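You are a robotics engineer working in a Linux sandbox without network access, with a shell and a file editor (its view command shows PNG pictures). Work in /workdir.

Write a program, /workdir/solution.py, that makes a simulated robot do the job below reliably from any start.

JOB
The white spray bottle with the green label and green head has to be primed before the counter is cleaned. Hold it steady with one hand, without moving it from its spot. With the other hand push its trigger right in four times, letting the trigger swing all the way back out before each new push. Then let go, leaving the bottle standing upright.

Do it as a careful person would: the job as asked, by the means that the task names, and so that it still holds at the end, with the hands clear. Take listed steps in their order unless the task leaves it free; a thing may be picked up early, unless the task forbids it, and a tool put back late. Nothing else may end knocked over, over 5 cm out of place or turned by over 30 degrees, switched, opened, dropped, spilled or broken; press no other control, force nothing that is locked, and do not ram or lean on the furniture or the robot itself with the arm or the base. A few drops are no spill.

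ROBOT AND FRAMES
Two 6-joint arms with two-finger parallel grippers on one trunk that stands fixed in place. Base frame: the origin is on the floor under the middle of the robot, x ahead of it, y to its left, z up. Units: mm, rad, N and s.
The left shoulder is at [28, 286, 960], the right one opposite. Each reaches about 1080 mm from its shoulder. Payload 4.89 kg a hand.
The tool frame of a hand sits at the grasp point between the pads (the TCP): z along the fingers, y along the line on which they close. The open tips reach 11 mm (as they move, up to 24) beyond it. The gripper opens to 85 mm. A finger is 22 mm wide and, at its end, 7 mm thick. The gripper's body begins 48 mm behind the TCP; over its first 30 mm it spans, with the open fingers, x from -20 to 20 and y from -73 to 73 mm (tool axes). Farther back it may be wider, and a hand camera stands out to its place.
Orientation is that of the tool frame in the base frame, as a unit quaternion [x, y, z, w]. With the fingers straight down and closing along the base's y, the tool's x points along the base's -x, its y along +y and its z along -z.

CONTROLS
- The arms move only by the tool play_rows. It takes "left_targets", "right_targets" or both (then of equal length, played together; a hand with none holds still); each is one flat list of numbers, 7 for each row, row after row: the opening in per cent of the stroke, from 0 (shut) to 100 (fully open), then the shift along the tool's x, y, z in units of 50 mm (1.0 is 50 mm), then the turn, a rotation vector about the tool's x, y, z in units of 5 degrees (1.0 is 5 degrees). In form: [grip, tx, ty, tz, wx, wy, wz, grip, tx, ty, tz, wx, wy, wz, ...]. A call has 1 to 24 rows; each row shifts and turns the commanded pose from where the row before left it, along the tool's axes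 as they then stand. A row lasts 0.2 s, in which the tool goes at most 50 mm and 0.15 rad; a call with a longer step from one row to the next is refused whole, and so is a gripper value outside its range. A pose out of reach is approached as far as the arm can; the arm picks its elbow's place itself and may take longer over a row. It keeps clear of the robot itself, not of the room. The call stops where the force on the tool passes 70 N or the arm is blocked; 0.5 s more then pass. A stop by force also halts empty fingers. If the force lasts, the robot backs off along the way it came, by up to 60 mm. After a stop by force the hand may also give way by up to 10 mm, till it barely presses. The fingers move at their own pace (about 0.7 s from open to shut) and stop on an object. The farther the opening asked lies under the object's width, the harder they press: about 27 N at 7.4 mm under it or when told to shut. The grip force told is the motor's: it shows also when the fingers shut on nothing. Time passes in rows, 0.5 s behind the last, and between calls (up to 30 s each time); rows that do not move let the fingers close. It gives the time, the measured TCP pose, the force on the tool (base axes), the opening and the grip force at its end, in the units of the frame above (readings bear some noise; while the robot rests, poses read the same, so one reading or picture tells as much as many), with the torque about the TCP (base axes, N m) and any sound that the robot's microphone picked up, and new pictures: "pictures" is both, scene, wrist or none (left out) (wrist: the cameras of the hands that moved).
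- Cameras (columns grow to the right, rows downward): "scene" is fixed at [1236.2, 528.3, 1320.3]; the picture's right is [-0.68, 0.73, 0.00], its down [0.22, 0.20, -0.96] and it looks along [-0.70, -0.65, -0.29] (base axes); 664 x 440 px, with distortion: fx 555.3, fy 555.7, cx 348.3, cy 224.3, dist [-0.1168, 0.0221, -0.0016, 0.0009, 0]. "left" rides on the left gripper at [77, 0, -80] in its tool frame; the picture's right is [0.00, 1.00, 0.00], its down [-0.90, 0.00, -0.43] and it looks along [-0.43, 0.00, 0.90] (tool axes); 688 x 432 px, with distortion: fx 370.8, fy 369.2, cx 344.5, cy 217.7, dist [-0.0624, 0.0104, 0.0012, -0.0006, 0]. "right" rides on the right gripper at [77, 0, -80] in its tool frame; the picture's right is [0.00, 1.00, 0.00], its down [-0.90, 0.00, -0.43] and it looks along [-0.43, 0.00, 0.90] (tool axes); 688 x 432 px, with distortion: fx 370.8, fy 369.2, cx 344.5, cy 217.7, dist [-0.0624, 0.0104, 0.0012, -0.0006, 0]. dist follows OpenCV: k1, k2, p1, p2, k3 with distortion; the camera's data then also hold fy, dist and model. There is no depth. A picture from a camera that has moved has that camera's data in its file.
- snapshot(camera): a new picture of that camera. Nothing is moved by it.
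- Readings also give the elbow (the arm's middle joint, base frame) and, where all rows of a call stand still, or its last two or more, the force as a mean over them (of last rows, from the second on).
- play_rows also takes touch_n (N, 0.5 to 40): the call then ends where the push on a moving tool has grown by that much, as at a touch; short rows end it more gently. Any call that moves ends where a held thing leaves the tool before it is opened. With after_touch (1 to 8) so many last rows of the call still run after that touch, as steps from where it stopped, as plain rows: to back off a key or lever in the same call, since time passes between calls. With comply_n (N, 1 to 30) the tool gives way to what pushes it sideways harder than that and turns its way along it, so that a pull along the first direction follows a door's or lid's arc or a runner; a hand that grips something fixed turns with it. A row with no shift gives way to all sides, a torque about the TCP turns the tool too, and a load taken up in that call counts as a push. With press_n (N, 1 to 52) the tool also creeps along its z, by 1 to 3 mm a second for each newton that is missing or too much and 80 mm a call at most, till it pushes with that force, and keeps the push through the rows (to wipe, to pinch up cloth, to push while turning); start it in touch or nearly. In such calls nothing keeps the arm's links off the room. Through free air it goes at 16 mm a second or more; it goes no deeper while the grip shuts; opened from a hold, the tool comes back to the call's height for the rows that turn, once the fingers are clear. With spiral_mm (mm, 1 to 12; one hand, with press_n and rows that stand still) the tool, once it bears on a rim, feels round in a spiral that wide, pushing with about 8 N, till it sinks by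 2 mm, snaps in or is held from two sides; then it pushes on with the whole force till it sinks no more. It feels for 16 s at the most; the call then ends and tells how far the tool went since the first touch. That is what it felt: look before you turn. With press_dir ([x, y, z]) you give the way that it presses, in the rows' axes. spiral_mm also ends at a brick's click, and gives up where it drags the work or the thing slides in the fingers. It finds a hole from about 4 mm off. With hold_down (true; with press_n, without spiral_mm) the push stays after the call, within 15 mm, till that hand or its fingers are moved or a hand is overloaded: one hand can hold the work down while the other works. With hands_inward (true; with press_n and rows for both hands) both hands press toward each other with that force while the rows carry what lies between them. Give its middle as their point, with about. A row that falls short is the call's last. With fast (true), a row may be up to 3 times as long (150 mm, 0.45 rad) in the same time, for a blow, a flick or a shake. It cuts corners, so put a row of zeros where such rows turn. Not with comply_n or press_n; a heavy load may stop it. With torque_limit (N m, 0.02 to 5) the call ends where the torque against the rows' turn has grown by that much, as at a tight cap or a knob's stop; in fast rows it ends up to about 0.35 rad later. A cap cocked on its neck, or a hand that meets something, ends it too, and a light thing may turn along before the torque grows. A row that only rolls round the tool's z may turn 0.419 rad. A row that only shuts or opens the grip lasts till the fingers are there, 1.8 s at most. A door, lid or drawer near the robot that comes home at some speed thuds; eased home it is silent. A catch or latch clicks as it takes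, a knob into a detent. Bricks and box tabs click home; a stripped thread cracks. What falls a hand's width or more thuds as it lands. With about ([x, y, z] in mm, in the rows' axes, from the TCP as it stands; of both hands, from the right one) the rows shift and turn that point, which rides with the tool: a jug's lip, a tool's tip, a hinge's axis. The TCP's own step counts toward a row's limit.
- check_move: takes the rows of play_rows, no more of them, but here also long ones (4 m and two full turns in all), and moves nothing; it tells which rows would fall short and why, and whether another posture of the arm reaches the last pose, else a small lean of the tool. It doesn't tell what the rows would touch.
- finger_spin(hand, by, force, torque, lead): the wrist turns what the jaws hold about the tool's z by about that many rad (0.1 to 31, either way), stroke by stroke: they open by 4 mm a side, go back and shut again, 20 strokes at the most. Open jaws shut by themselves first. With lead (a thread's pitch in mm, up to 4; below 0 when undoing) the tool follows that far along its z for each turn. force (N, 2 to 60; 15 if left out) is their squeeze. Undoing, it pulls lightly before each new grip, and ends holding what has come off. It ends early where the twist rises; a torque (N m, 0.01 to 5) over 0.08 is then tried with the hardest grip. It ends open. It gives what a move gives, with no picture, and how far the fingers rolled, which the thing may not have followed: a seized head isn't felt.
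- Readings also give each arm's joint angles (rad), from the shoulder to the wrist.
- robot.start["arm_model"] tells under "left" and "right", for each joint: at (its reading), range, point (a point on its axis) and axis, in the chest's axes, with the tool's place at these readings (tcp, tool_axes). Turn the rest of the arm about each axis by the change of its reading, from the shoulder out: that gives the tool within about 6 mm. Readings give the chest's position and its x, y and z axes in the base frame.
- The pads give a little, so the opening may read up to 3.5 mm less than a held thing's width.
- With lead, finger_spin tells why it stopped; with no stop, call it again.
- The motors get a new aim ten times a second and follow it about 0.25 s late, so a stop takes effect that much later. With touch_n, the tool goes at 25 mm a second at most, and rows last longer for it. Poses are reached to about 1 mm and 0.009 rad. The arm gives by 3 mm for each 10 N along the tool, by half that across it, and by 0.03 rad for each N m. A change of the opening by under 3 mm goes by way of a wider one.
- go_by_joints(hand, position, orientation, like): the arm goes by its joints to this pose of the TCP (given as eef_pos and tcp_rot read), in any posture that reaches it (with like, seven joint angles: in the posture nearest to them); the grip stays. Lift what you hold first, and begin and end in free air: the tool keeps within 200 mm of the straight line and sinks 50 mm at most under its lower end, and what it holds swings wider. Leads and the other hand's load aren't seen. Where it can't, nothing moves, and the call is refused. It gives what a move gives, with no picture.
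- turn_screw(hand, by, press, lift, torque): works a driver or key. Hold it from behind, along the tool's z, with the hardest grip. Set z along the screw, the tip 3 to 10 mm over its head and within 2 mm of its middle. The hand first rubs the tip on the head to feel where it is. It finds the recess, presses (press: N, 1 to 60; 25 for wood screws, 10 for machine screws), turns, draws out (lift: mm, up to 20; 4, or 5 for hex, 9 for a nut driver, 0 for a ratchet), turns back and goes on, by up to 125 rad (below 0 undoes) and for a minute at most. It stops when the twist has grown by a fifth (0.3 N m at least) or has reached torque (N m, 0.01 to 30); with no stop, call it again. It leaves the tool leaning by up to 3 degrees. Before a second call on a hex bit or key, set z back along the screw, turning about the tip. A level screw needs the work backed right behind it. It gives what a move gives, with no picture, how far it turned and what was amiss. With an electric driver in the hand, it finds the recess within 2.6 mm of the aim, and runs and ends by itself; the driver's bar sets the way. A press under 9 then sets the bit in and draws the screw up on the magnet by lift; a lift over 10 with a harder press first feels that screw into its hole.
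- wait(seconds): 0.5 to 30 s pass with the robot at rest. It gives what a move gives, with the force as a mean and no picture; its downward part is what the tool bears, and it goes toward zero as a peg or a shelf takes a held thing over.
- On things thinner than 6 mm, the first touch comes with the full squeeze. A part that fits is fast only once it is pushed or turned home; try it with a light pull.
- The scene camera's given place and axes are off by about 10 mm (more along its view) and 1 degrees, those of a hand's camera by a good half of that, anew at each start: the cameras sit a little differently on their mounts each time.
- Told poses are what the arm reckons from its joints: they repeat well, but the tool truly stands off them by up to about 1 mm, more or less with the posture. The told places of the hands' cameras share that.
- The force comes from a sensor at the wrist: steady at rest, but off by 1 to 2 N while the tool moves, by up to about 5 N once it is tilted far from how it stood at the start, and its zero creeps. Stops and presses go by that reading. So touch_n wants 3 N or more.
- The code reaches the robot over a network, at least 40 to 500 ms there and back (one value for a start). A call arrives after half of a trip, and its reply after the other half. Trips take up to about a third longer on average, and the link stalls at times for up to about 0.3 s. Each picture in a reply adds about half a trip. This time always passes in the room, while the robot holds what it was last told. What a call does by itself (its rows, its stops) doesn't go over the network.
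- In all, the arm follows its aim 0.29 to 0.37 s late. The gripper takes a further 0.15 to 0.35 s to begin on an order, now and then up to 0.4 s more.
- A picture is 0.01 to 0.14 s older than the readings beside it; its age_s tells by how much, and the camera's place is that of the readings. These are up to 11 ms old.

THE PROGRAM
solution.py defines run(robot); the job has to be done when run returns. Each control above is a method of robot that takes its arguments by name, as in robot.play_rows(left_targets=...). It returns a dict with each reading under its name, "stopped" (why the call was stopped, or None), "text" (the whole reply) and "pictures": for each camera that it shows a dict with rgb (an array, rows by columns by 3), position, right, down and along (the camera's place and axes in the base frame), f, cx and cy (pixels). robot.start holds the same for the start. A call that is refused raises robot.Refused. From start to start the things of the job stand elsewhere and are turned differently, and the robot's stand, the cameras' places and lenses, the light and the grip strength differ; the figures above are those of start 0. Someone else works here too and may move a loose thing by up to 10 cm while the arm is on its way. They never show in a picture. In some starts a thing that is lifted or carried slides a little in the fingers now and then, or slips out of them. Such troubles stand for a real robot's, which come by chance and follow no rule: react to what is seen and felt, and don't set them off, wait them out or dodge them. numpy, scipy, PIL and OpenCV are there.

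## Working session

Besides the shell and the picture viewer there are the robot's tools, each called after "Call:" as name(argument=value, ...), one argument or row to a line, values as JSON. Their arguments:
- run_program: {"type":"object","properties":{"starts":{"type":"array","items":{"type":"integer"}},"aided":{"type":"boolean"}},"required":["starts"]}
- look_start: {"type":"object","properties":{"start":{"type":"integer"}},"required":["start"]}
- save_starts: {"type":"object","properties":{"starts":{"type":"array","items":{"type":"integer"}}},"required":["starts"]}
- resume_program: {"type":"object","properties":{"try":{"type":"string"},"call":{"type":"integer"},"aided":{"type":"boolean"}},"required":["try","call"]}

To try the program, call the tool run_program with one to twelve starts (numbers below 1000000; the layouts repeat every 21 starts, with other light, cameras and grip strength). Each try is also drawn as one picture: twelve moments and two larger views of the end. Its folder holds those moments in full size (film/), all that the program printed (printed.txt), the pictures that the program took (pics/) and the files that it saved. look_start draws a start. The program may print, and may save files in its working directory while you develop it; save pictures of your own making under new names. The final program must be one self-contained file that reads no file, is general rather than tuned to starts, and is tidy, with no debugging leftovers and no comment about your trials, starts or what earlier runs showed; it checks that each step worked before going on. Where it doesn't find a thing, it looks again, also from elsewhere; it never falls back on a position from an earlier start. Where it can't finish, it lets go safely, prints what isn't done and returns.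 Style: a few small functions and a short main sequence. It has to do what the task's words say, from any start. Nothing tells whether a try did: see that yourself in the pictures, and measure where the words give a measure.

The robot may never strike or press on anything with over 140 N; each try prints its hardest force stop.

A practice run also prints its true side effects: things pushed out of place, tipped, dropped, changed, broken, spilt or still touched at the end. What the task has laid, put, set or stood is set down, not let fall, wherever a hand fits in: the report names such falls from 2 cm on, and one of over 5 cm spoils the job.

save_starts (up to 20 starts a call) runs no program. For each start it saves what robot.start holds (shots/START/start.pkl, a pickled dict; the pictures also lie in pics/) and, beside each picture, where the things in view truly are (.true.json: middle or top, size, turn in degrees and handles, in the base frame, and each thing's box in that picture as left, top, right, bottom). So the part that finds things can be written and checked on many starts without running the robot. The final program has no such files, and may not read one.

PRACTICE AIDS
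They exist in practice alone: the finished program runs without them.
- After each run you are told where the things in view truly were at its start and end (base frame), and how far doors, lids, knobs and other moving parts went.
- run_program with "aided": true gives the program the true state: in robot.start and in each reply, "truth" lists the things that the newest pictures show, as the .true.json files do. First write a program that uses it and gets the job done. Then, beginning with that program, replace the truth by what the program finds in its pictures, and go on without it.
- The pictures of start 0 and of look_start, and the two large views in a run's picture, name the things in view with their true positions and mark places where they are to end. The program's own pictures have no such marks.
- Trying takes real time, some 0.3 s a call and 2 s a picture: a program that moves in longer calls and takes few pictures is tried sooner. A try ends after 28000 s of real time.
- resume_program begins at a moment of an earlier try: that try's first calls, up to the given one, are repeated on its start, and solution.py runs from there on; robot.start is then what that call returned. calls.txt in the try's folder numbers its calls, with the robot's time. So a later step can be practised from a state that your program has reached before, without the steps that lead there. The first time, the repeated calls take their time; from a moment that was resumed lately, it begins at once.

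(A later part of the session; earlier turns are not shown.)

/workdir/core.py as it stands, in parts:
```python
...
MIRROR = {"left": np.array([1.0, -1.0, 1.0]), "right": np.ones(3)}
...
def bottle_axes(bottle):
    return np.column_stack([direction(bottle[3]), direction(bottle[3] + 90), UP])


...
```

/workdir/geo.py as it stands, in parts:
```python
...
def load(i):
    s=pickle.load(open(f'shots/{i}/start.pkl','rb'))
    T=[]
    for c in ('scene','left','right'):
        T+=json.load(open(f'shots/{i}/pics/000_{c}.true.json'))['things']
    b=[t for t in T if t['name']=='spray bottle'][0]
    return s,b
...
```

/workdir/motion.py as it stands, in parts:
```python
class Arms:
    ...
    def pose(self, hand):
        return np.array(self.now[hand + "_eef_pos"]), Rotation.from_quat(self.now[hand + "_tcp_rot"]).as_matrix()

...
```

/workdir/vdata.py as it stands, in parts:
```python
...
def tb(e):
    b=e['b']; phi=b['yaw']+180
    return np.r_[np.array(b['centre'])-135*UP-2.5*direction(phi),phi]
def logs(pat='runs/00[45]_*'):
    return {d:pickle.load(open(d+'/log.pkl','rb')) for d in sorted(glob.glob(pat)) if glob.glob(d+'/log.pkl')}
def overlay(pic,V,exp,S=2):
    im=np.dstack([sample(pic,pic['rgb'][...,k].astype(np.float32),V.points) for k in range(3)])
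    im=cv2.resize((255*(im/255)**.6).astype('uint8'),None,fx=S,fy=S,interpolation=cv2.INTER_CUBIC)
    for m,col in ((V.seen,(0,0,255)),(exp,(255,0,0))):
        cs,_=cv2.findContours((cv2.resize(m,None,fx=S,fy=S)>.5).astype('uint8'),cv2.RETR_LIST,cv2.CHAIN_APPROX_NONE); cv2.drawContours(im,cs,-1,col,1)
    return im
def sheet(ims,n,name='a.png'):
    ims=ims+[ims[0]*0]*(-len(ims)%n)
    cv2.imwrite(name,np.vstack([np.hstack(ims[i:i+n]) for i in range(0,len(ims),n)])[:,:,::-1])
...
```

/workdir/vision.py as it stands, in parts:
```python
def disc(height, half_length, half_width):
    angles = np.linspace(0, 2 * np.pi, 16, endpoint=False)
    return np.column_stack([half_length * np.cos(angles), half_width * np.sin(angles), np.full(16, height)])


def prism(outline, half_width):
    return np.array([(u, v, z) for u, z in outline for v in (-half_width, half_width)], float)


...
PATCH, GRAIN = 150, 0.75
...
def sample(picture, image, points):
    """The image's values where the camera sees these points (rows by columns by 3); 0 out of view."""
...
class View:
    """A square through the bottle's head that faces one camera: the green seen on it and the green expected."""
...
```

View /workdir/a.png

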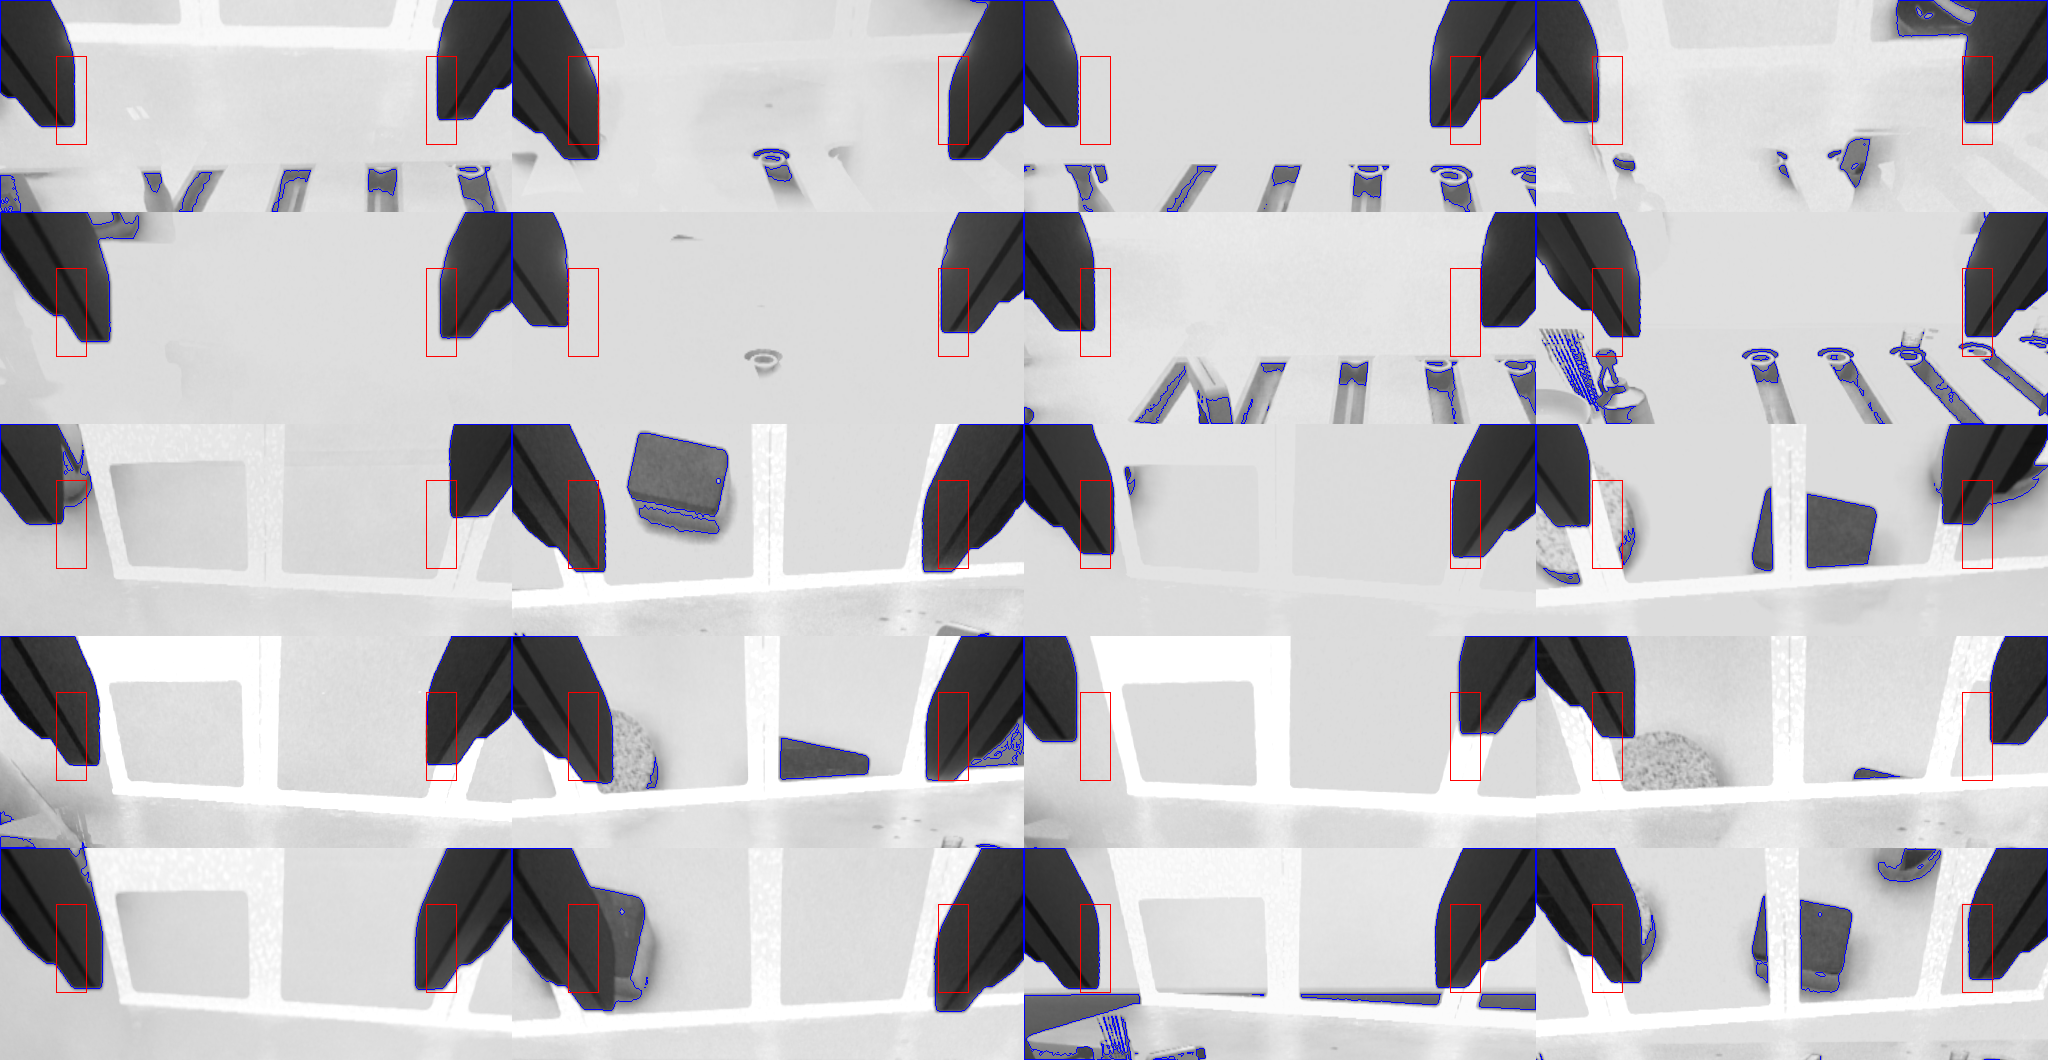

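```bash
cd /workdir; cat >> vision.py <<'E'


TIP_CORNER = np.array([11.0, 42.6, 11.0])


def camera_error(pictures, position, axes):
    """How far a hand's camera sits from its told place (tool axes), judged by where it sees the open fingertips.

    The pictures show the open fingers before different backgrounds; the last one was taken at the given pose."""
    greys = [np.float32(picture["rgb"].max(axis=2)) for picture in pictures]
    light = np.max([np.minimum(grey / np.percentile(grey, 80), 0.9) for grey in greys], axis=0)
    xs, ys = np.arange(-15, 32, 0.25), np.arange(25, 68, 0.25)
    corner = np.ones((44, 36), np.float32)
    corner[:32, 12:] = 0
    found = []
    for side in (-1, 1):
        plane = np.stack(np.broadcast_arrays(xs[:, None], side * ys, TIP_CORNER[2]), axis=-1)
        match = cv2.matchTemplate(sample(pictures[-1], np.float32(light), position + plane @ axes.T), corner, cv2.TM_CCOEFF)
        column, row = cv2.minMaxLoc(match)[3]
        found.append(plane[row + 32, column + 12])
    scale = (found[1][1] - found[0][1]) / (2 * TIP_CORNER[1])
    told = (pictures[-1]["position"] - position) @ axes
    error = TIP_CORNER * [1, 0, 1] - (np.mean(found, axis=0) - told) / scale - told
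    return error if abs(found[0][0] - found[1][0]) < 3 and np.linalg.norm(error) < 18 else np.zeros(3)


def mismatch(views, bottle, slips, blur):
    parts = []
    for view, slip in zip(views, slips):
        difference = view.expected(bottle, np.append(slip, 0)) - view.seen
        step = int(max(1, blur / GRAIN))
        parts.append(cv2.GaussianBlur(difference, (0, 0), blur / GRAIN)[::step, ::step].ravel() * step * GRAIN)
    return np.concatenate(parts)


def fit(pictures, bottle, blurs=(6, 3, 1.5)):
    """Moves the model onto the green in the pictures; gives its pose and how well the two then overlap (0 to 1)."""
    views = [View(picture, bottle) for picture in pictures]
    state = np.append(bottle, np.zeros(2 * len(views)))

    def residual(x, blur):
        return np.append(mismatch(views, x[:4], x[4:].reshape(-1, 2), blur), 1.0 * x[4:])

    for blur in blurs:
        for _ in range(4):
            nudges = np.eye(len(state)) * blur / 2
            slopes = np.column_stack([(residual(state + d, blur) - residual(state - d, blur)) / blur for d in nudges])
            state -= np.linalg.solve(slopes.T @ slopes + 0.01 * np.eye(len(state)), slopes.T @ residual(state, blur))
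    expected = np.array([view.expected(state[:4], np.append(slip, 0)) for view, slip in zip(views, state[4:].reshape(-1, 2))])
    seen = np.array([view.seen for view in views])
    return state[:4], (expected * seen).sum() / (expected.sum() + 1), views, expected, state
E
cat >> vdata.py <<'E'
def epose(e,h): return np.array(e['now'][h+'_eef_pos']),Rotation.from_quat(e['now'][h+'_tcp_rot']).as_matrix()
def calib(d,L):
    n=int(d.split('start')[1])
    import json
    out={}
    for h in MIRROR:
        p=json.load(open(f'{d}/pics/000_{h}.json')); p['rgb']=cv2.imread(f'{d}/pics/000_{h}.png')[:,:,::-1]
        sv=[e for e in L if e['tag'] in('steep','survey')][:2]
        out[h]=camera_error([p]+[e['pics'][h] for e in sv],*epose(sv[-1],h))
    return out
def cpics(e,C): return [dict(e['pics'][h],position=e['pics'][h]['position']+epose(e,h)[1]@C[h]) for h in MIRROR if h in e['pics']]
def perr(f,t): return np.r_[(f[:3]-t[:3])@bottle_axes(t),(f[3]-t[3]+180)%360-180]
E
cat > tfit.py <<'E'
from vdata import *
import time
np.set_printoptions(precision=1,suppress=True,linewidth=200)
ims=[];E={}
rng=np.random.default_rng(0)
for d,L in logs(sys.argv[1]).items():
    C=calib(d,L); s=f"{d[5:]:12} {C['left']} {C['right']}"
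    for tag in ('survey','standoff','in'):
        e=[e for e in L if e['tag']==tag][0]; P=cpics(e,C); t0=time.time()
        f,q,V,X,st=fit(P,tb(e)+rng.normal(size=4)*4)
        s+=f'\n      {tag:9} {perr(f,tb(e))} q {q:.2f} slips {st[4:]} {time.time()-t0:.1f}s'; E.setdefault(tag,[]).append(perr(f,tb(e)))
        if tag==sys.argv[2]: ims+=[overlay(p,v,x) for p,v,x in zip(P,V,X)]
    if len(sys.argv)>3: print(s)
for k,v in E.items(): print(k,np.mean(v,0),np.std(v,0),np.abs(v).max(0))
sheet(ims[:20],5)
E
python3 tfit.py 'runs/00[45]*' standoff v
```

```text
004_start0   [0.8 0.  5.6] [-5.7 -1.3  2.6]
      survey    [-3.3 -6.9 -4.8 -0.2] q 0.69 slips [-3.2  0.8  3.3 -0.5] 0.2s
      standoff  [-5.3 -2.2 -4.4 -1.5] q 0.76 slips [-1.7 -2.1  2.2  2.5] 0.2s
      in        [-6.8 -2.2 -4.1 -1.2] q 0.80 slips [-3.7 -3.4  3.5  2.2] 0.2s
004_start11  [1.8 6.4 3.2] [0.5 2.6 6.2]
      survey    [-6.7 -1.2 -7.5 -0.7] q 0.72 slips [-2.6  4.5  3.2 -3.5] 0.2s
      standoff  [-3.9 -0.3 -5.2 -0.7] q 0.76 slips [ 1.7 -0.   1.3  1. ] 0.2s
      in        [-0.7  0.7 -5.6 -2.9] q 0.66 slips [-0.3  1.5 -0.8  1. ] 0.2s
004_start13  [ 5.9 -4.8 -2.4] [0.  3.2 8. ]
      survey    [ 3.1  8.3 -6.9  5.8] q 0.56 slips [-1.8 -0.8  2.8  1.5] 0.2s
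      standoff  [ 0.6  3.5 -1.6  2.2] q 0.78 slips [-3.2 -1.2 -0.8  1.3] 0.2s
      in        [ 1.6  0.5 -1.4  3.7] q 0.84 slips [-1.2 -1.1 -0.8  0.6] 0.2s
004_start2   [-1.8 -1.6 10.8] [ 8.  -2.6 -4.1]
      survey    [ 3.7 -0.2 -0.4  2.3] q 0.73 slips [ 0.8  1.2  0.9 -1.6] 0.2s
      standoff  [-0.3  2.5 -2.  -0.3] q 0.85 slips [-1.5 -0.2 -0.4  0.1] 0.2s
      in        [-1.3  3.8 -1.3  1.6] q 0.86 slips [ 0.   0.3 -0.5  0.1] 0.2s
005_start1   [ 2.2 -0.1 11.2] [ 3.5  1.2 -6.2]
      survey    [-10.2  -2.2  -4.2  -0.4] q 0.76 slips [-1.8 -0.5  0.6  0.8] 0.2s
      standoff  [-1.8 -3.  -4.3  0.6] q 0.79 slips [-1.5 -0.5  0.3  2.7] 0.2s
      in        [-6.6 -1.7 -6.8 -1.5] q 0.85 slips [-2.8 -1.4  4.8  5.2] 0.2s
005_start3   [ 3.5 -0.6 -0.5] [7.9 6.3 3.4]
      survey    [-1.8  0.2 -0.6 -4.1] q 0.68 slips [-1.7 -0.4  3.9  1.5] 0.2s
      standoff  [-4.4 -1.6 -0.6 -1.6] q 0.80 slips [ 0.6 -0.   1.6  0.1] 0.2s
      in        [-6.1 -3.8  0.8 -3.8] q 0.82 slips [ 0.9 -0.5 -0.  -0. ] 0.2s
005_start4   [ 6.4 -1.5 -3.6] [ 5.3 -0.3 -7.7]
      survey    [-0.6 -3.8 -2.   3. ] q 0.79 slips [ 0.2 -0.4  0.5  1.7] 0.2s
      standoff  [-2.3 -4.   0.2 -0.5] q 0.74 slips [ 2.1 -0.5  3.6 -0.3] 0.2s
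      in        [ -4.9 -14.3   3.3  -7. ] q 0.76 slips [-0.3 -0.2  0.2  0.2] 0.2s
005_start5   [ 2.1  2.8 10.2] [ 6.5 -4.8  3.9]
      survey    [-3.2  0.4 -6.2 -3.8] q 0.82 slips [-1.7 -2.6 -0.2  1.5] 0.2s
      standoff  [-2.2  0.  -4.1 -2.5] q 0.75 slips [-1.6 -2.  -0.1  2.1] 0.2s
      in        [-2.   2.7 -3.2 -3.8] q 0.77 slips [-2.7 -1.   0.4  0.7] 0.2s
005_start6   [ 6.5 -0.4 -7.8] [-1.1 -1.6 -5.3]
      survey    [-11.6   2.   -9.1   2.1] q 0.72 slips [-2.2  2.3  3.6 -2.5] 0.2s
      standoff  [-1.6 -3.2 -3.6  1.7] q 0.75 slips [-1.4 -0.5 -2.5 -0.4] 0.2s
      in        [-5.9  4.6 -1.6  4.1] q 0.72 slips [ 0.8  0.9 -0.5 -0.2] 0.2s
005_start7   [ 1.8  3.3 -0.7] [ 5.3 -3.4 -3.5]
      survey    [-3.2 -3.1 -6.1 -4.4] q 0.71 slips [-1.  -2.5  2.4  2.4] 0.2s
      standoff  [-2.7 -2.2 -3.  -0.9] q 0.82 slips [-0.5 -0.7  1.3  0.5] 0.2s
      in        [-2.5 -3.2 -3.3 -2.2] q 0.83 slips [-1.2 -0.4  0.3  1.6] 0.2s
survey [-3.4 -0.6 -4.8 -0. ] [4.8 3.8 2.8 3.2] [11.6  8.3  9.1  5.8]
standoff [-2.4 -1.1 -2.9 -0.4] [1.7 2.4 1.7 1.4] [5.3 4.  5.2 2.5]
in [-3.5 -1.3 -2.3 -1.3] [2.8 5.1 2.8 3.3] [ 6.8 14.3  6.8  7. ]
```

View /workdir/a.png

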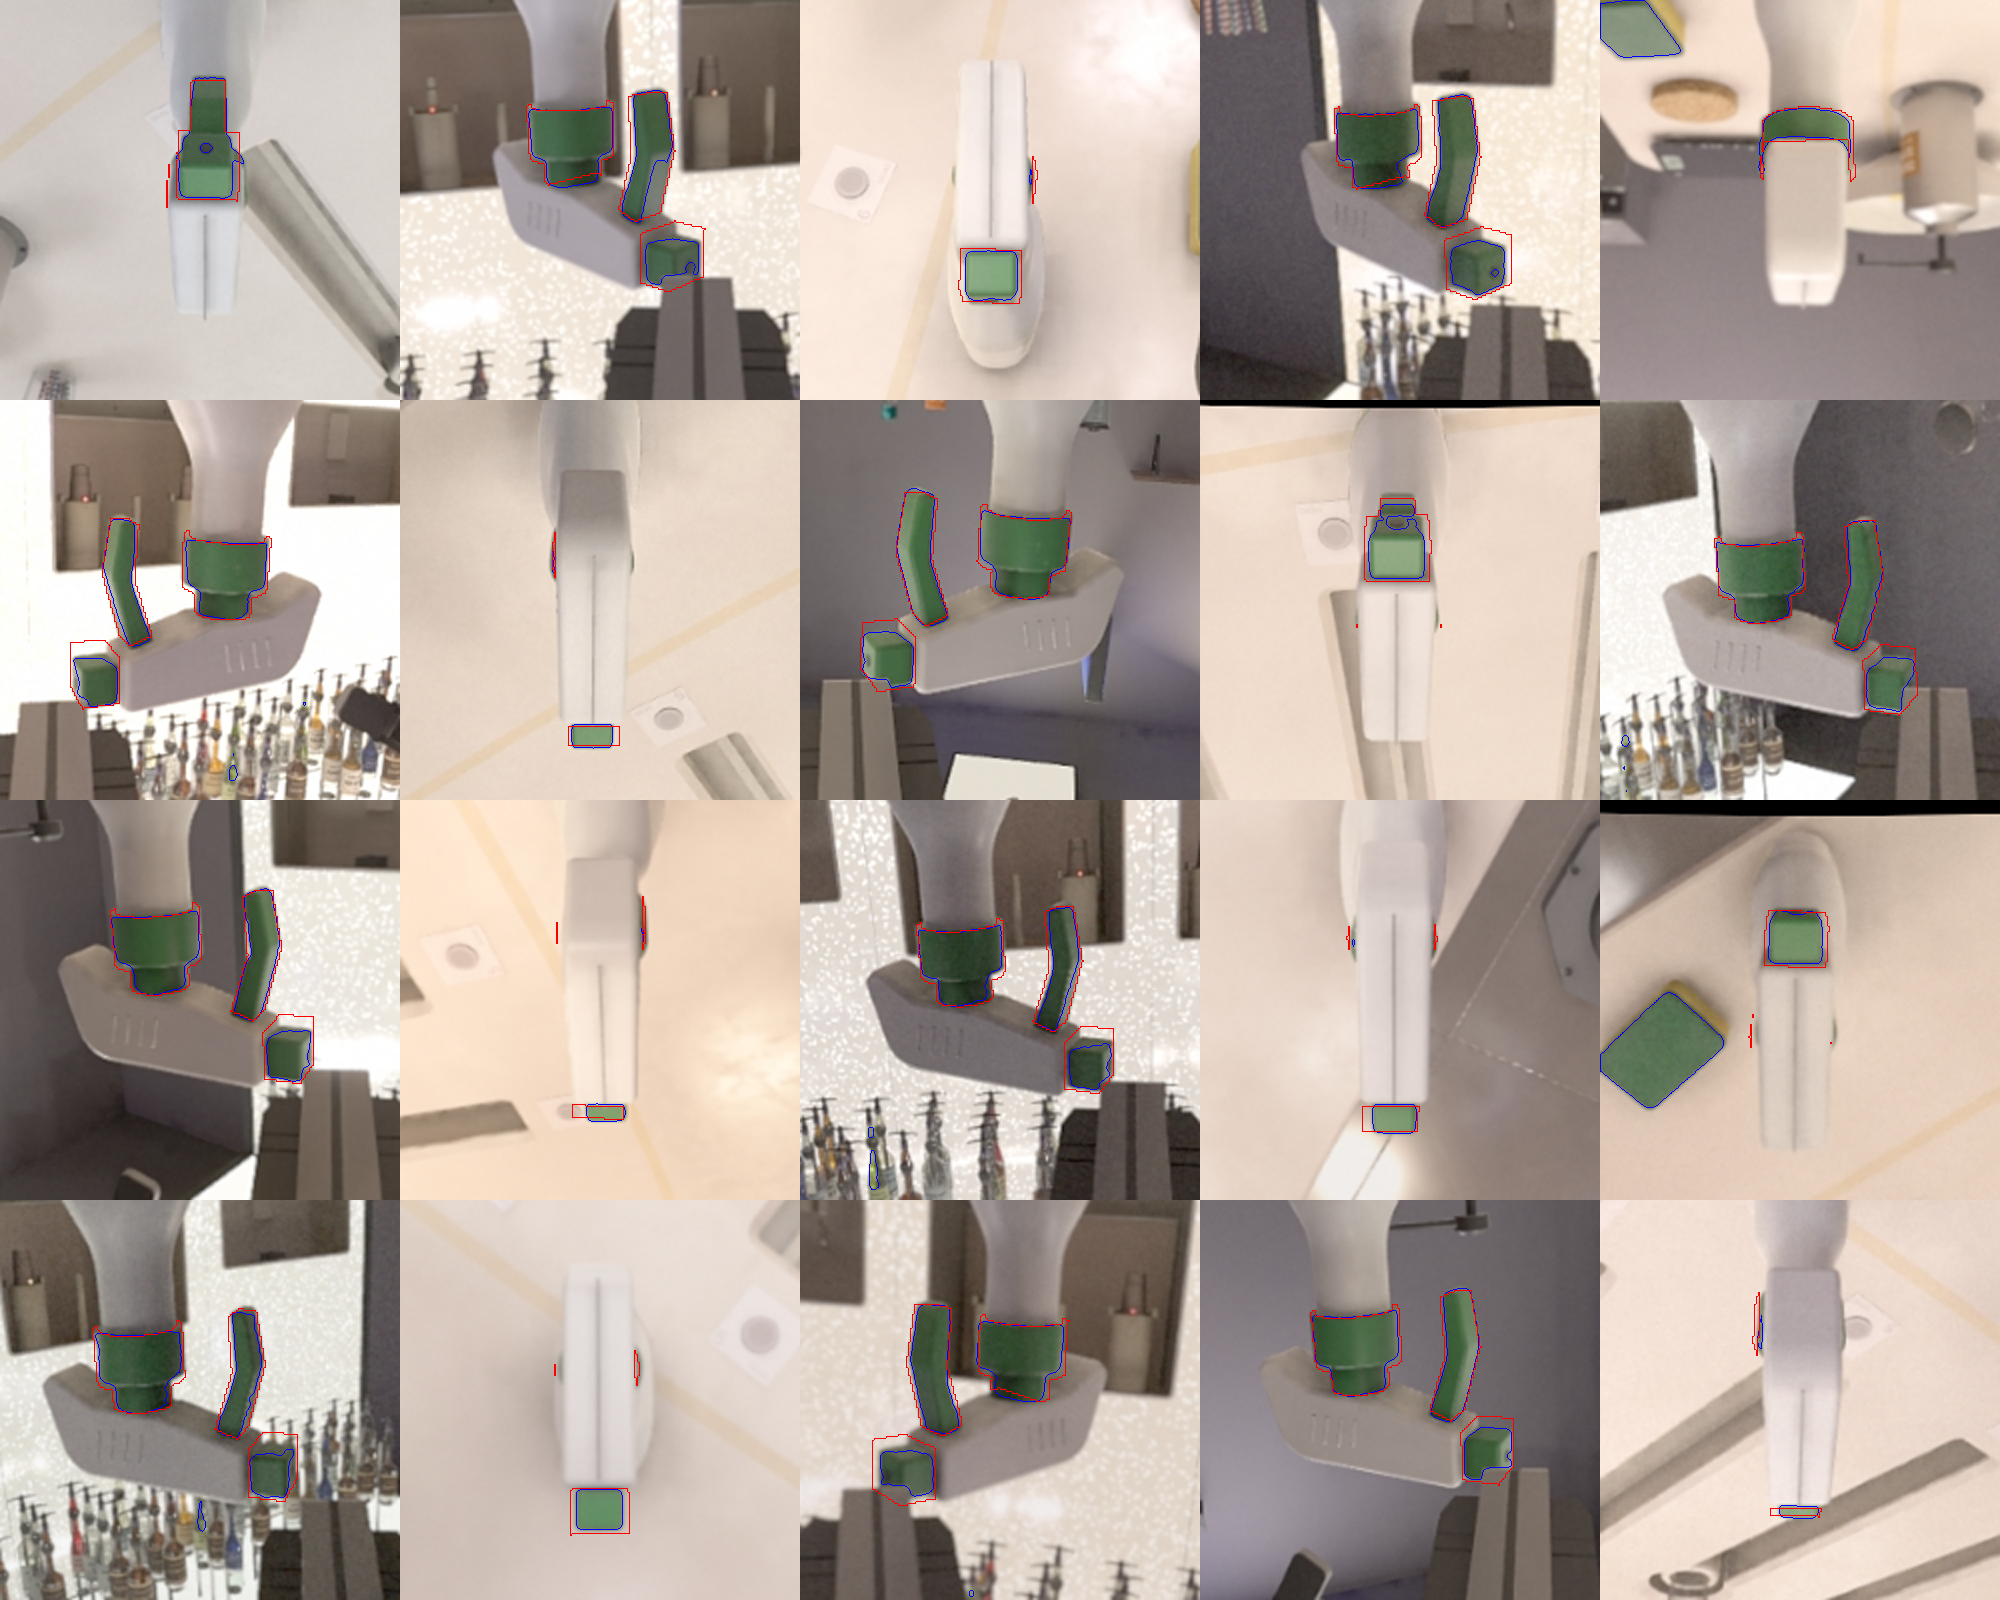

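```bash
cd /workdir; cat > tmodel.py <<'E'
import vdata
from vdata import *
np.set_printoptions(precision=1,suppress=True,linewidth=200)
errs=[]
for i in range(40):
    st=pickle.load(open(f'shots/{i}/start.pkl','rb'))
    for h in MIRROR:
        e=camera_error([st['pictures'][h]],*epose({'now':st},h))
        if e.any(): errs.append(e)
print(len(errs),np.median(errs,0),np.mean(errs,0),np.std(errs,0))
names='cr c0 c1 sr n0 n1 nz0 nz1 nw tw t0a t0b t1a t1b t1z t2a t2b t2z hz hf ex ez'.split()
p0=np.array([16.5,208,228,11,45,58,249,267,9.5,6.5,32,40,39,47,222,38,44,202,0,0,0,0.])
def build(p):
    cr,c0,c1,sr,n0,n1,nz0,nz1,nw,tw,t0a,t0b,t1a,t1b,t1z,t2a,t2b,t2z,hz,hf,ex,ez=p
    return [(1, np.vstack([disc(c0, cr, cr), disc(c1, cr, cr)])),
    (1, np.vstack([disc(c1, sr, sr), disc(238+hz, sr, sr)])),
    (1, prism([(n0, nz0), (n1, nz0), (n1, nz1), (n0, nz1)], nw)),
    (1, prism([(t0a, 243+hf), (t0b, 245+hf), (t1b, t1z), (t1a, t1z)], tw)),
    (1, prism([(t1a, t1z), (t1b, t1z), (t2b, t2z), (t2a, t2z)], tw)),
    (0, prism([(22, 240+hf), (n0-1, 247+hf), (n0-1, 269.5), (22, 269)], 11.5)),
    (0, prism([(0, 238+hz), (22, 240+hf), (22, 269), (0, 268)], 11.5)),
    (0, prism([(-18, 236+hz), (0, 238+hz), (0, 268), (-18, 267)], 11.5)),
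    (0, prism([(-18, 236+hz), (-18, 267), (-31, 262), (-40, 231), (-34, 226)], 11.5)),
    (0, np.vstack([disc(185, 13.5, 13.5), disc(c0, 13.5, 13.5)]))]
items=[]
for d,L in logs(sys.argv[1]).items():
    C=calib(d,L)
    for tag in ('standoff','in'):
        es=[e for e in L if e['tag']==tag]
        if not es: continue
        e=es[-1]
        for h,p in zip([h for h in MIRROR if h in e['pics']],cpics(e,C)):
            V=View(p,tb(e)); items.append((V,tb(e),epose(e,h)[1]))
def res(it,p,s,blur):
    V,t,A=it
    slip=np.append(s,0)-(A@[p[-2],0,p[-1]])@V.axes
    d=V.expected(t,slip)-V.seen
    return np.append(cv2.GaussianBlur(d,(0,0),blur/GRAIN)[::2,::2].ravel()*1.5,s*2)
p=p0.copy(); S=np.zeros((len(items),2))
for it,blur in enumerate([4,4,3,2,2,1.5,1.5,1.5,1.5,1.5]):
    n=len(p); H=np.eye(n)*3; g=3*(p-p0); tot=0; keep=[]
    models=[(build(p+d),build(p-d)) for d in np.eye(n)*.6]
    for k,I in enumerate(items):
        vdata.PIECES=build(p); r=res(I,p,S[k],blur); tot+=r@r
        Js=np.column_stack([(res(I,p,S[k]+d,blur)-res(I,p,S[k]-d,blur))/1.2 for d in np.eye(2)*.6])
        Jp=[]
        for (a,b),d in zip(models,np.eye(n)*.6):
            vdata.PIECES=a; ra=res(I,p+d,S[k],blur); vdata.PIECES=b; Jp.append((ra-res(I,p-d,S[k],blur))/1.2)
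        Jp=np.column_stack(Jp); Si=np.linalg.inv(Js.T@Js); B=Js.T@Jp
        H+=Jp.T@Jp-B.T@Si@B; g+=Jp.T@r-B.T@Si@(Js.T@r); keep.append((Si,B,Js.T@r))
    dp=-np.linalg.solve(H,g); p+=dp
    for k,(Si,B,gs) in enumerate(keep): S[k]-=Si@(gs+B@dp)
    print(round(tot),np.std(S,0),np.mean(S,0))
print(dict(zip(names,np.round(p,1).tolist())))
E
python3 tmodel.py 'runs/00[45]*'
```

```text
73 [ 2.2 -0.3 -0.2] [ 2.5 -0.1 -0.1] [4.4 3.2 6.7]
6334 [0.7 0.6] [-0.3 -0. ]
2722 [0.8 0.6] [-0.3 -0. ]
3050 [0.9 0.7] [-0.4 -0. ]
3614 [1.  0.8] [-0.4 -0. ]
3589 [1.  0.8] [-0.4 -0.1]
4002 [1.1 0.9] [-0.4 -0. ]
3991 [1.1 0.9] [-0.4 -0.1]
3974 [1.1 0.9] [-0.4 -0. ]
4004 [1.1 0.9] [-0.4 -0. ]
3989 [1.1 0.9] [-0.4 -0.1]
{'cr': 15.3, 'c0': 208.1, 'c1': 226.1, 'sr': 9.4, 'n0': 45.4, 'n1': 56.5, 'nz0': 252.7, 'nz1': 264.9, 'nw': 7.5, 'tw': 5.8, 't0a': 32.6, 't0b': 38.5, 't1a': 40.2, 't1b': 46.2, 't1z': 221.3, 't2a': 38.9, 't2b': 43.5, 't2z': 201.7, 'hz': 0.1, 'hf': 0.7, 'ex': -2.2, 'ez': -0.1}
```

```bash
cd /workdir && ls && cat core.py
```

```text
a.png
aided.py
b.png
core.py
feas.py
feas2.py
feas3.py
g.png
geo.py
kin.py
lib0.py
motion.py
ov.py
ov0.png
ov1.png
ov2.png
ov3.png
pics
runs
shots
show.py
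solution.py
start0
tcal.py
tfit.py
tmodel.py
vdata.py
vision.py
import itertools

import cv2
import numpy as np
from scipy.optimize import least_squares
from scipy.spatial.distance import cdist
from scipy.spatial.transform import Rotation

UP = np.array([0.0, 0.0, 1.0])
MIRROR = {"left": np.array([1.0, -1.0, 1.0]), "right": np.ones(3)}
SHOULDER = np.array([60.0, -420.0, 960.0])
UPPER_ARM, FOREARM, WRIST_SIDE, WRIST_LINK, HAND_LENGTH = 425.0, 392.0, 134.0, 100.0, 242.0
JOINT_MIN = np.array([-2.96, -1.65, 0.15, -1.15, 0.1, -3.05])
JOINT_MAX = np.array([2.96, 1.95, 2.86, 4.76, 3.04, 3.05])
STAND_OFF = 120.0


class Trouble(Exception):
    """A step did not work."""


def direction(azimuth, dip=0.0):
    a, d = np.radians([azimuth, dip])
    return np.array([np.cos(a) * np.cos(d), np.sin(a) * np.cos(d), -np.sin(d)])


def tool_axes(z, x):
    x = x - z * (x @ z)
    x = x / np.linalg.norm(x)
    return np.column_stack([x, np.cross(z, x), z])


def bottle_axes(bottle):
    return np.column_stack([direction(bottle[3]), direction(bottle[3] + 90), UP])


def forward(hand, q):
    out = np.array([np.cos(q[0]), np.sin(q[0]), 0.0])
    side = np.array([-out[1], out[0], 0.0])
    pitch = np.cumsum([q[1], q[2], np.pi / 2 - q[3], np.pi / 2])
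    upper, fore, link, down = np.outer(np.sin(pitch), out) + np.outer(np.cos(pitch), UP)
    z = down * np.sin(q[4]) + side * np.cos(q[4])
    x = -link * np.cos(q[5]) + np.cross(link, z) * np.sin(q[5])
    steps = [SHOULDER + 138 * side, UPPER_ARM * upper, -131 * side, FOREARM * fore,
             (WRIST_SIDE - 7) * side, WRIST_LINK * link, HAND_LENGTH * z]
    chain = np.cumsum(steps, axis=0) * MIRROR[hand]
    return chain[-1], tool_axes(z * MIRROR[hand], x * MIRROR[hand]), chain


def inverse(hand, position, axes):
    x, z = axes[:, 0] * MIRROR[hand], axes[:, 2] * MIRROR[hand]
    wrist = position * MIRROR[hand] - HAND_LENGTH * z - SHOULDER
    swing = np.arctan2(wrist[1], wrist[0]) - np.arcsin(min(1.0, WRIST_SIDE / np.hypot(*wrist[:2])))
    out = np.array([np.cos(swing), np.sin(swing), 0.0])
    pitch = np.arctan2(-z @ out, -z[2])
    link = np.cos(pitch) * out - np.sin(pitch) * UP
    reach, rise = (wrist - WRIST_LINK * link) @ out, wrist[2] - WRIST_LINK * link[2]
    cosine = (reach**2 + rise**2 - UPPER_ARM**2 - FOREARM**2) / (2 * UPPER_ARM * FOREARM)
    elbow = np.arccos(np.clip(cosine, -1, 1))
    lift = np.arctan2(reach, rise) - np.arctan2(FOREARM * np.sin(elbow), UPPER_ARM + FOREARM * np.cos(elbow))
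    bend = np.arccos(np.clip(z[1] * out[0] - z[0] * out[1], -1, 1))
    roll = np.arctan2(x @ np.cross(link, z), -x @ link)
    return np.array([swing, lift, elbow, lift + elbow - pitch, bend, roll])


def joint_margin(q):
    return min((q - JOINT_MIN).min(), (JOINT_MAX - q).min())


def balls(rods):
    """Balls (x, y, z, radius) along rods given as (start, end, radius)."""
    rows = []
    for start, end, radius in rods:
        count = 1 + int(np.ceil(np.linalg.norm(np.subtract(end, start)) / radius))
        rows.append(np.column_stack([np.linspace(start, end, count), np.full(count, radius)]))
    return np.vstack(rows)


def hand_balls(opening):
    rods = [((0, 0, -125), (0, 0, -215), 42), ((0, 0, -250), (0, 0, -250), 58), ((0, -35, -78), (0, 35, -78), 20),
            ((45, 0, -112), (84, 0, -93), 10), ((84, 0, -93), (84, 0, -93), 22), ((-48, 0, -96), (-48, 0, -96), 30)]
    half, back = opening / 2, 13 * (opening / 85) ** 2
    for s in (-1, 1):
        rods += [((0, s * (half + 20), -31 - back), (0, s * (50 + half / 4), -66 - back), 13),
                 ((0, s * (half + 7), -28 - back), (0, s * 13, -75), 18)]
    pads = [(0, s * (half + 2), z - back, 11) for s in (-1, 1) for z in (-8, 3, 14)]
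    return np.vstack([balls(rods), pads])


def placed(shape, position, axes):
    return np.column_stack([position + shape[:, :3] @ axes.T, shape[:, 3]])


def arm_balls(hand, q, shape):
    position, axes, chain = forward(hand, q)
    links = [(chain[0], chain[1], 65), (chain[2], chain[3], 52), (chain[3], chain[4], 56)]
    return np.vstack([balls(links), placed(shape, position, axes)])


def clearance(a, b):
    return (cdist(a[:, :3], b[:, :3]) - a[:, 3:] - b[:, 3]).min()


BOTTLE_BALLS = balls([((-28, 0, 252), (32, 0, 256), 17), ((-35, 0, 235), (-35, 0, 235), 13), ((51, 0, 259), (51, 0, 259), 12),
                      ((0, 0, 172), (0, 0, 222), 17), ((-10, 0, 150), (10, 0, 150), 23), ((-22, 0, 120), (22, 0, 120), 28),
                      ((-24, 0, 90), (24, 0, 90), 30), ((-24, 0, 55), (24, 0, 55), 30)])
OPEN_HAND, SHUT_HAND, HOLDING_HAND = hand_balls(85), hand_balls(0), hand_balls(30)
PADS = 6


def holds():
    """(preference, TCP, tool axes, width), in the bottle's frame."""
    for lean, sign, along in itertools.product(range(-80, 71, 10), (-1, 1), (-8, 12)):
        z = direction(180, 90 - lean)
        yield 10 - abs(lean) / 20, np.array([along, 0, 255.0]) - 4 * z, tool_axes(z, sign * np.cross(z, [0, 1, 0])), 25
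    for azimuth, dip, sign in itertools.product(range(-90, 91, 15), (10, 25), (-1, 1)):
        z = direction(azimuth, dip)
        yield -abs(azimuth) / 20, np.array([0, 0, 178.0]) - 4 * z, tool_axes(z, sign * UP), 40


def pushes():
    for azimuth, dip, roll in itertools.product((-105, -90, -75, -60, -50, 50, 60, 75, 90, 105), (0, 10, 20, 30), range(0, 360, 90)):
        z = direction(180 + azimuth, dip)
        axes = tool_axes(z, -UP) @ Rotation.from_euler("z", roll, degrees=True).as_matrix()
        thick = 11 if roll % 180 else 8
        face = np.cross(UP, direction(180 + azimuth)) * np.sign(azimuth) * -1
        corner = np.array([45.0, 7 * np.sign(azimuth) * np.sign(90 - abs(azimuth)), 207])
        yield -abs(abs(azimuth) - 75) / 15 - (3 if roll % 180 else 0) - dip / 15, corner - face * thick - (6 if abs(azimuth) > 70 else 11) * z, axes


def rate(hand, poses, shape, bottle):
    """The smallest margin (mm or so) of an arm at these poses, and its shape there."""
    joints = [inverse(hand, *pose) for pose in poses]
    margin = 100 * min(map(joint_margin, joints))
    if margin < 0:
        return margin, None
    arms = [arm_balls(hand, q, shape) for q in joints]
    solid = placed(BOTTLE_BALLS, bottle[:3], bottle_axes(bottle))
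    low = min((a[:, 2] - a[:, 3])[a[:, 0] > 300].min() for a in arms) - bottle[2] - 60
    return min(margin, low, 2 * min(clearance(a[:-PADS], solid) for a in arms)), np.vstack(arms)


def plan(bottle, verbose=False):
    B = bottle_axes(bottle)
    grips, prods = [], []
    for hand in MIRROR:
        for k, (liking, p, R, width) in enumerate(holds()):
            P, A = bottle[:3] + B @ p, B @ R
            m, _ = rate(hand, [(P - d * A[:, 2], A) for d in (0, STAND_OFF)], OPEN_HAND, bottle)
            if m > 0:
                shape = arm_balls(hand, inverse(hand, P, A), HOLDING_HAND)
                grips.append((m, liking, hand, (p, R, width), shape))
        for liking, p, R in pushes():
            P, A = bottle[:3] + B @ p, B @ R
            m, shape = rate(hand, [(P + e * B[:, 0] - d * A[:, 2], A) for e, d in ((-18, 0), (15, 0), (15, STAND_OFF))], SHUT_HAND, bottle)
            if m > 0:
                prods.append((m, liking, hand, (p, R), shape))
    best, choice = -np.inf, None
    worth = lambda m: 20 * np.log(min(m, 25))
    pairs = [(worth(min(g[0], p[0])) + g[1] + p[1], g, p) for g in grips for p in prods if g[2] != p[2]]
    for bound, g, p in sorted(pairs, key=lambda t: -t[0]):
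        if bound <= best:
            break
        gap = clearance(g[4], p[4])
        if gap > 3:
            score = worth(min(g[0], p[0], gap)) + g[1] + p[1]
            if score > best:
                best, choice = score, (g, p, gap)
    if choice is None:
        raise Trouble("no pair of poses reaches the bottle")
    g, p, gap = choice
    if verbose:
        z, zp = g[3][1][:, 2], p[3][1][:, 2]
        print(f"score {best:.0f} hold {g[2]} {'head' if g[3][2]==25 else 'CONE'} at {np.round(g[3][0])} az {np.degrees(np.arctan2(z[1],z[0])):.0f} dip {np.degrees(np.arcsin(-z[2])):.0f} camx {np.round(g[3][1][:,0],1)} m {g[0]:.0f} | push az {np.degrees(np.arctan2(-zp[1],-zp[0])):.0f} dip {np.degrees(np.arcsin(-zp[2])):.0f} camx {np.round(p[3][1][:,0],1)} m {p[0]:.0f} | gap {gap:.0f}")
    return g[2], g[3], p[2], p[3]
```

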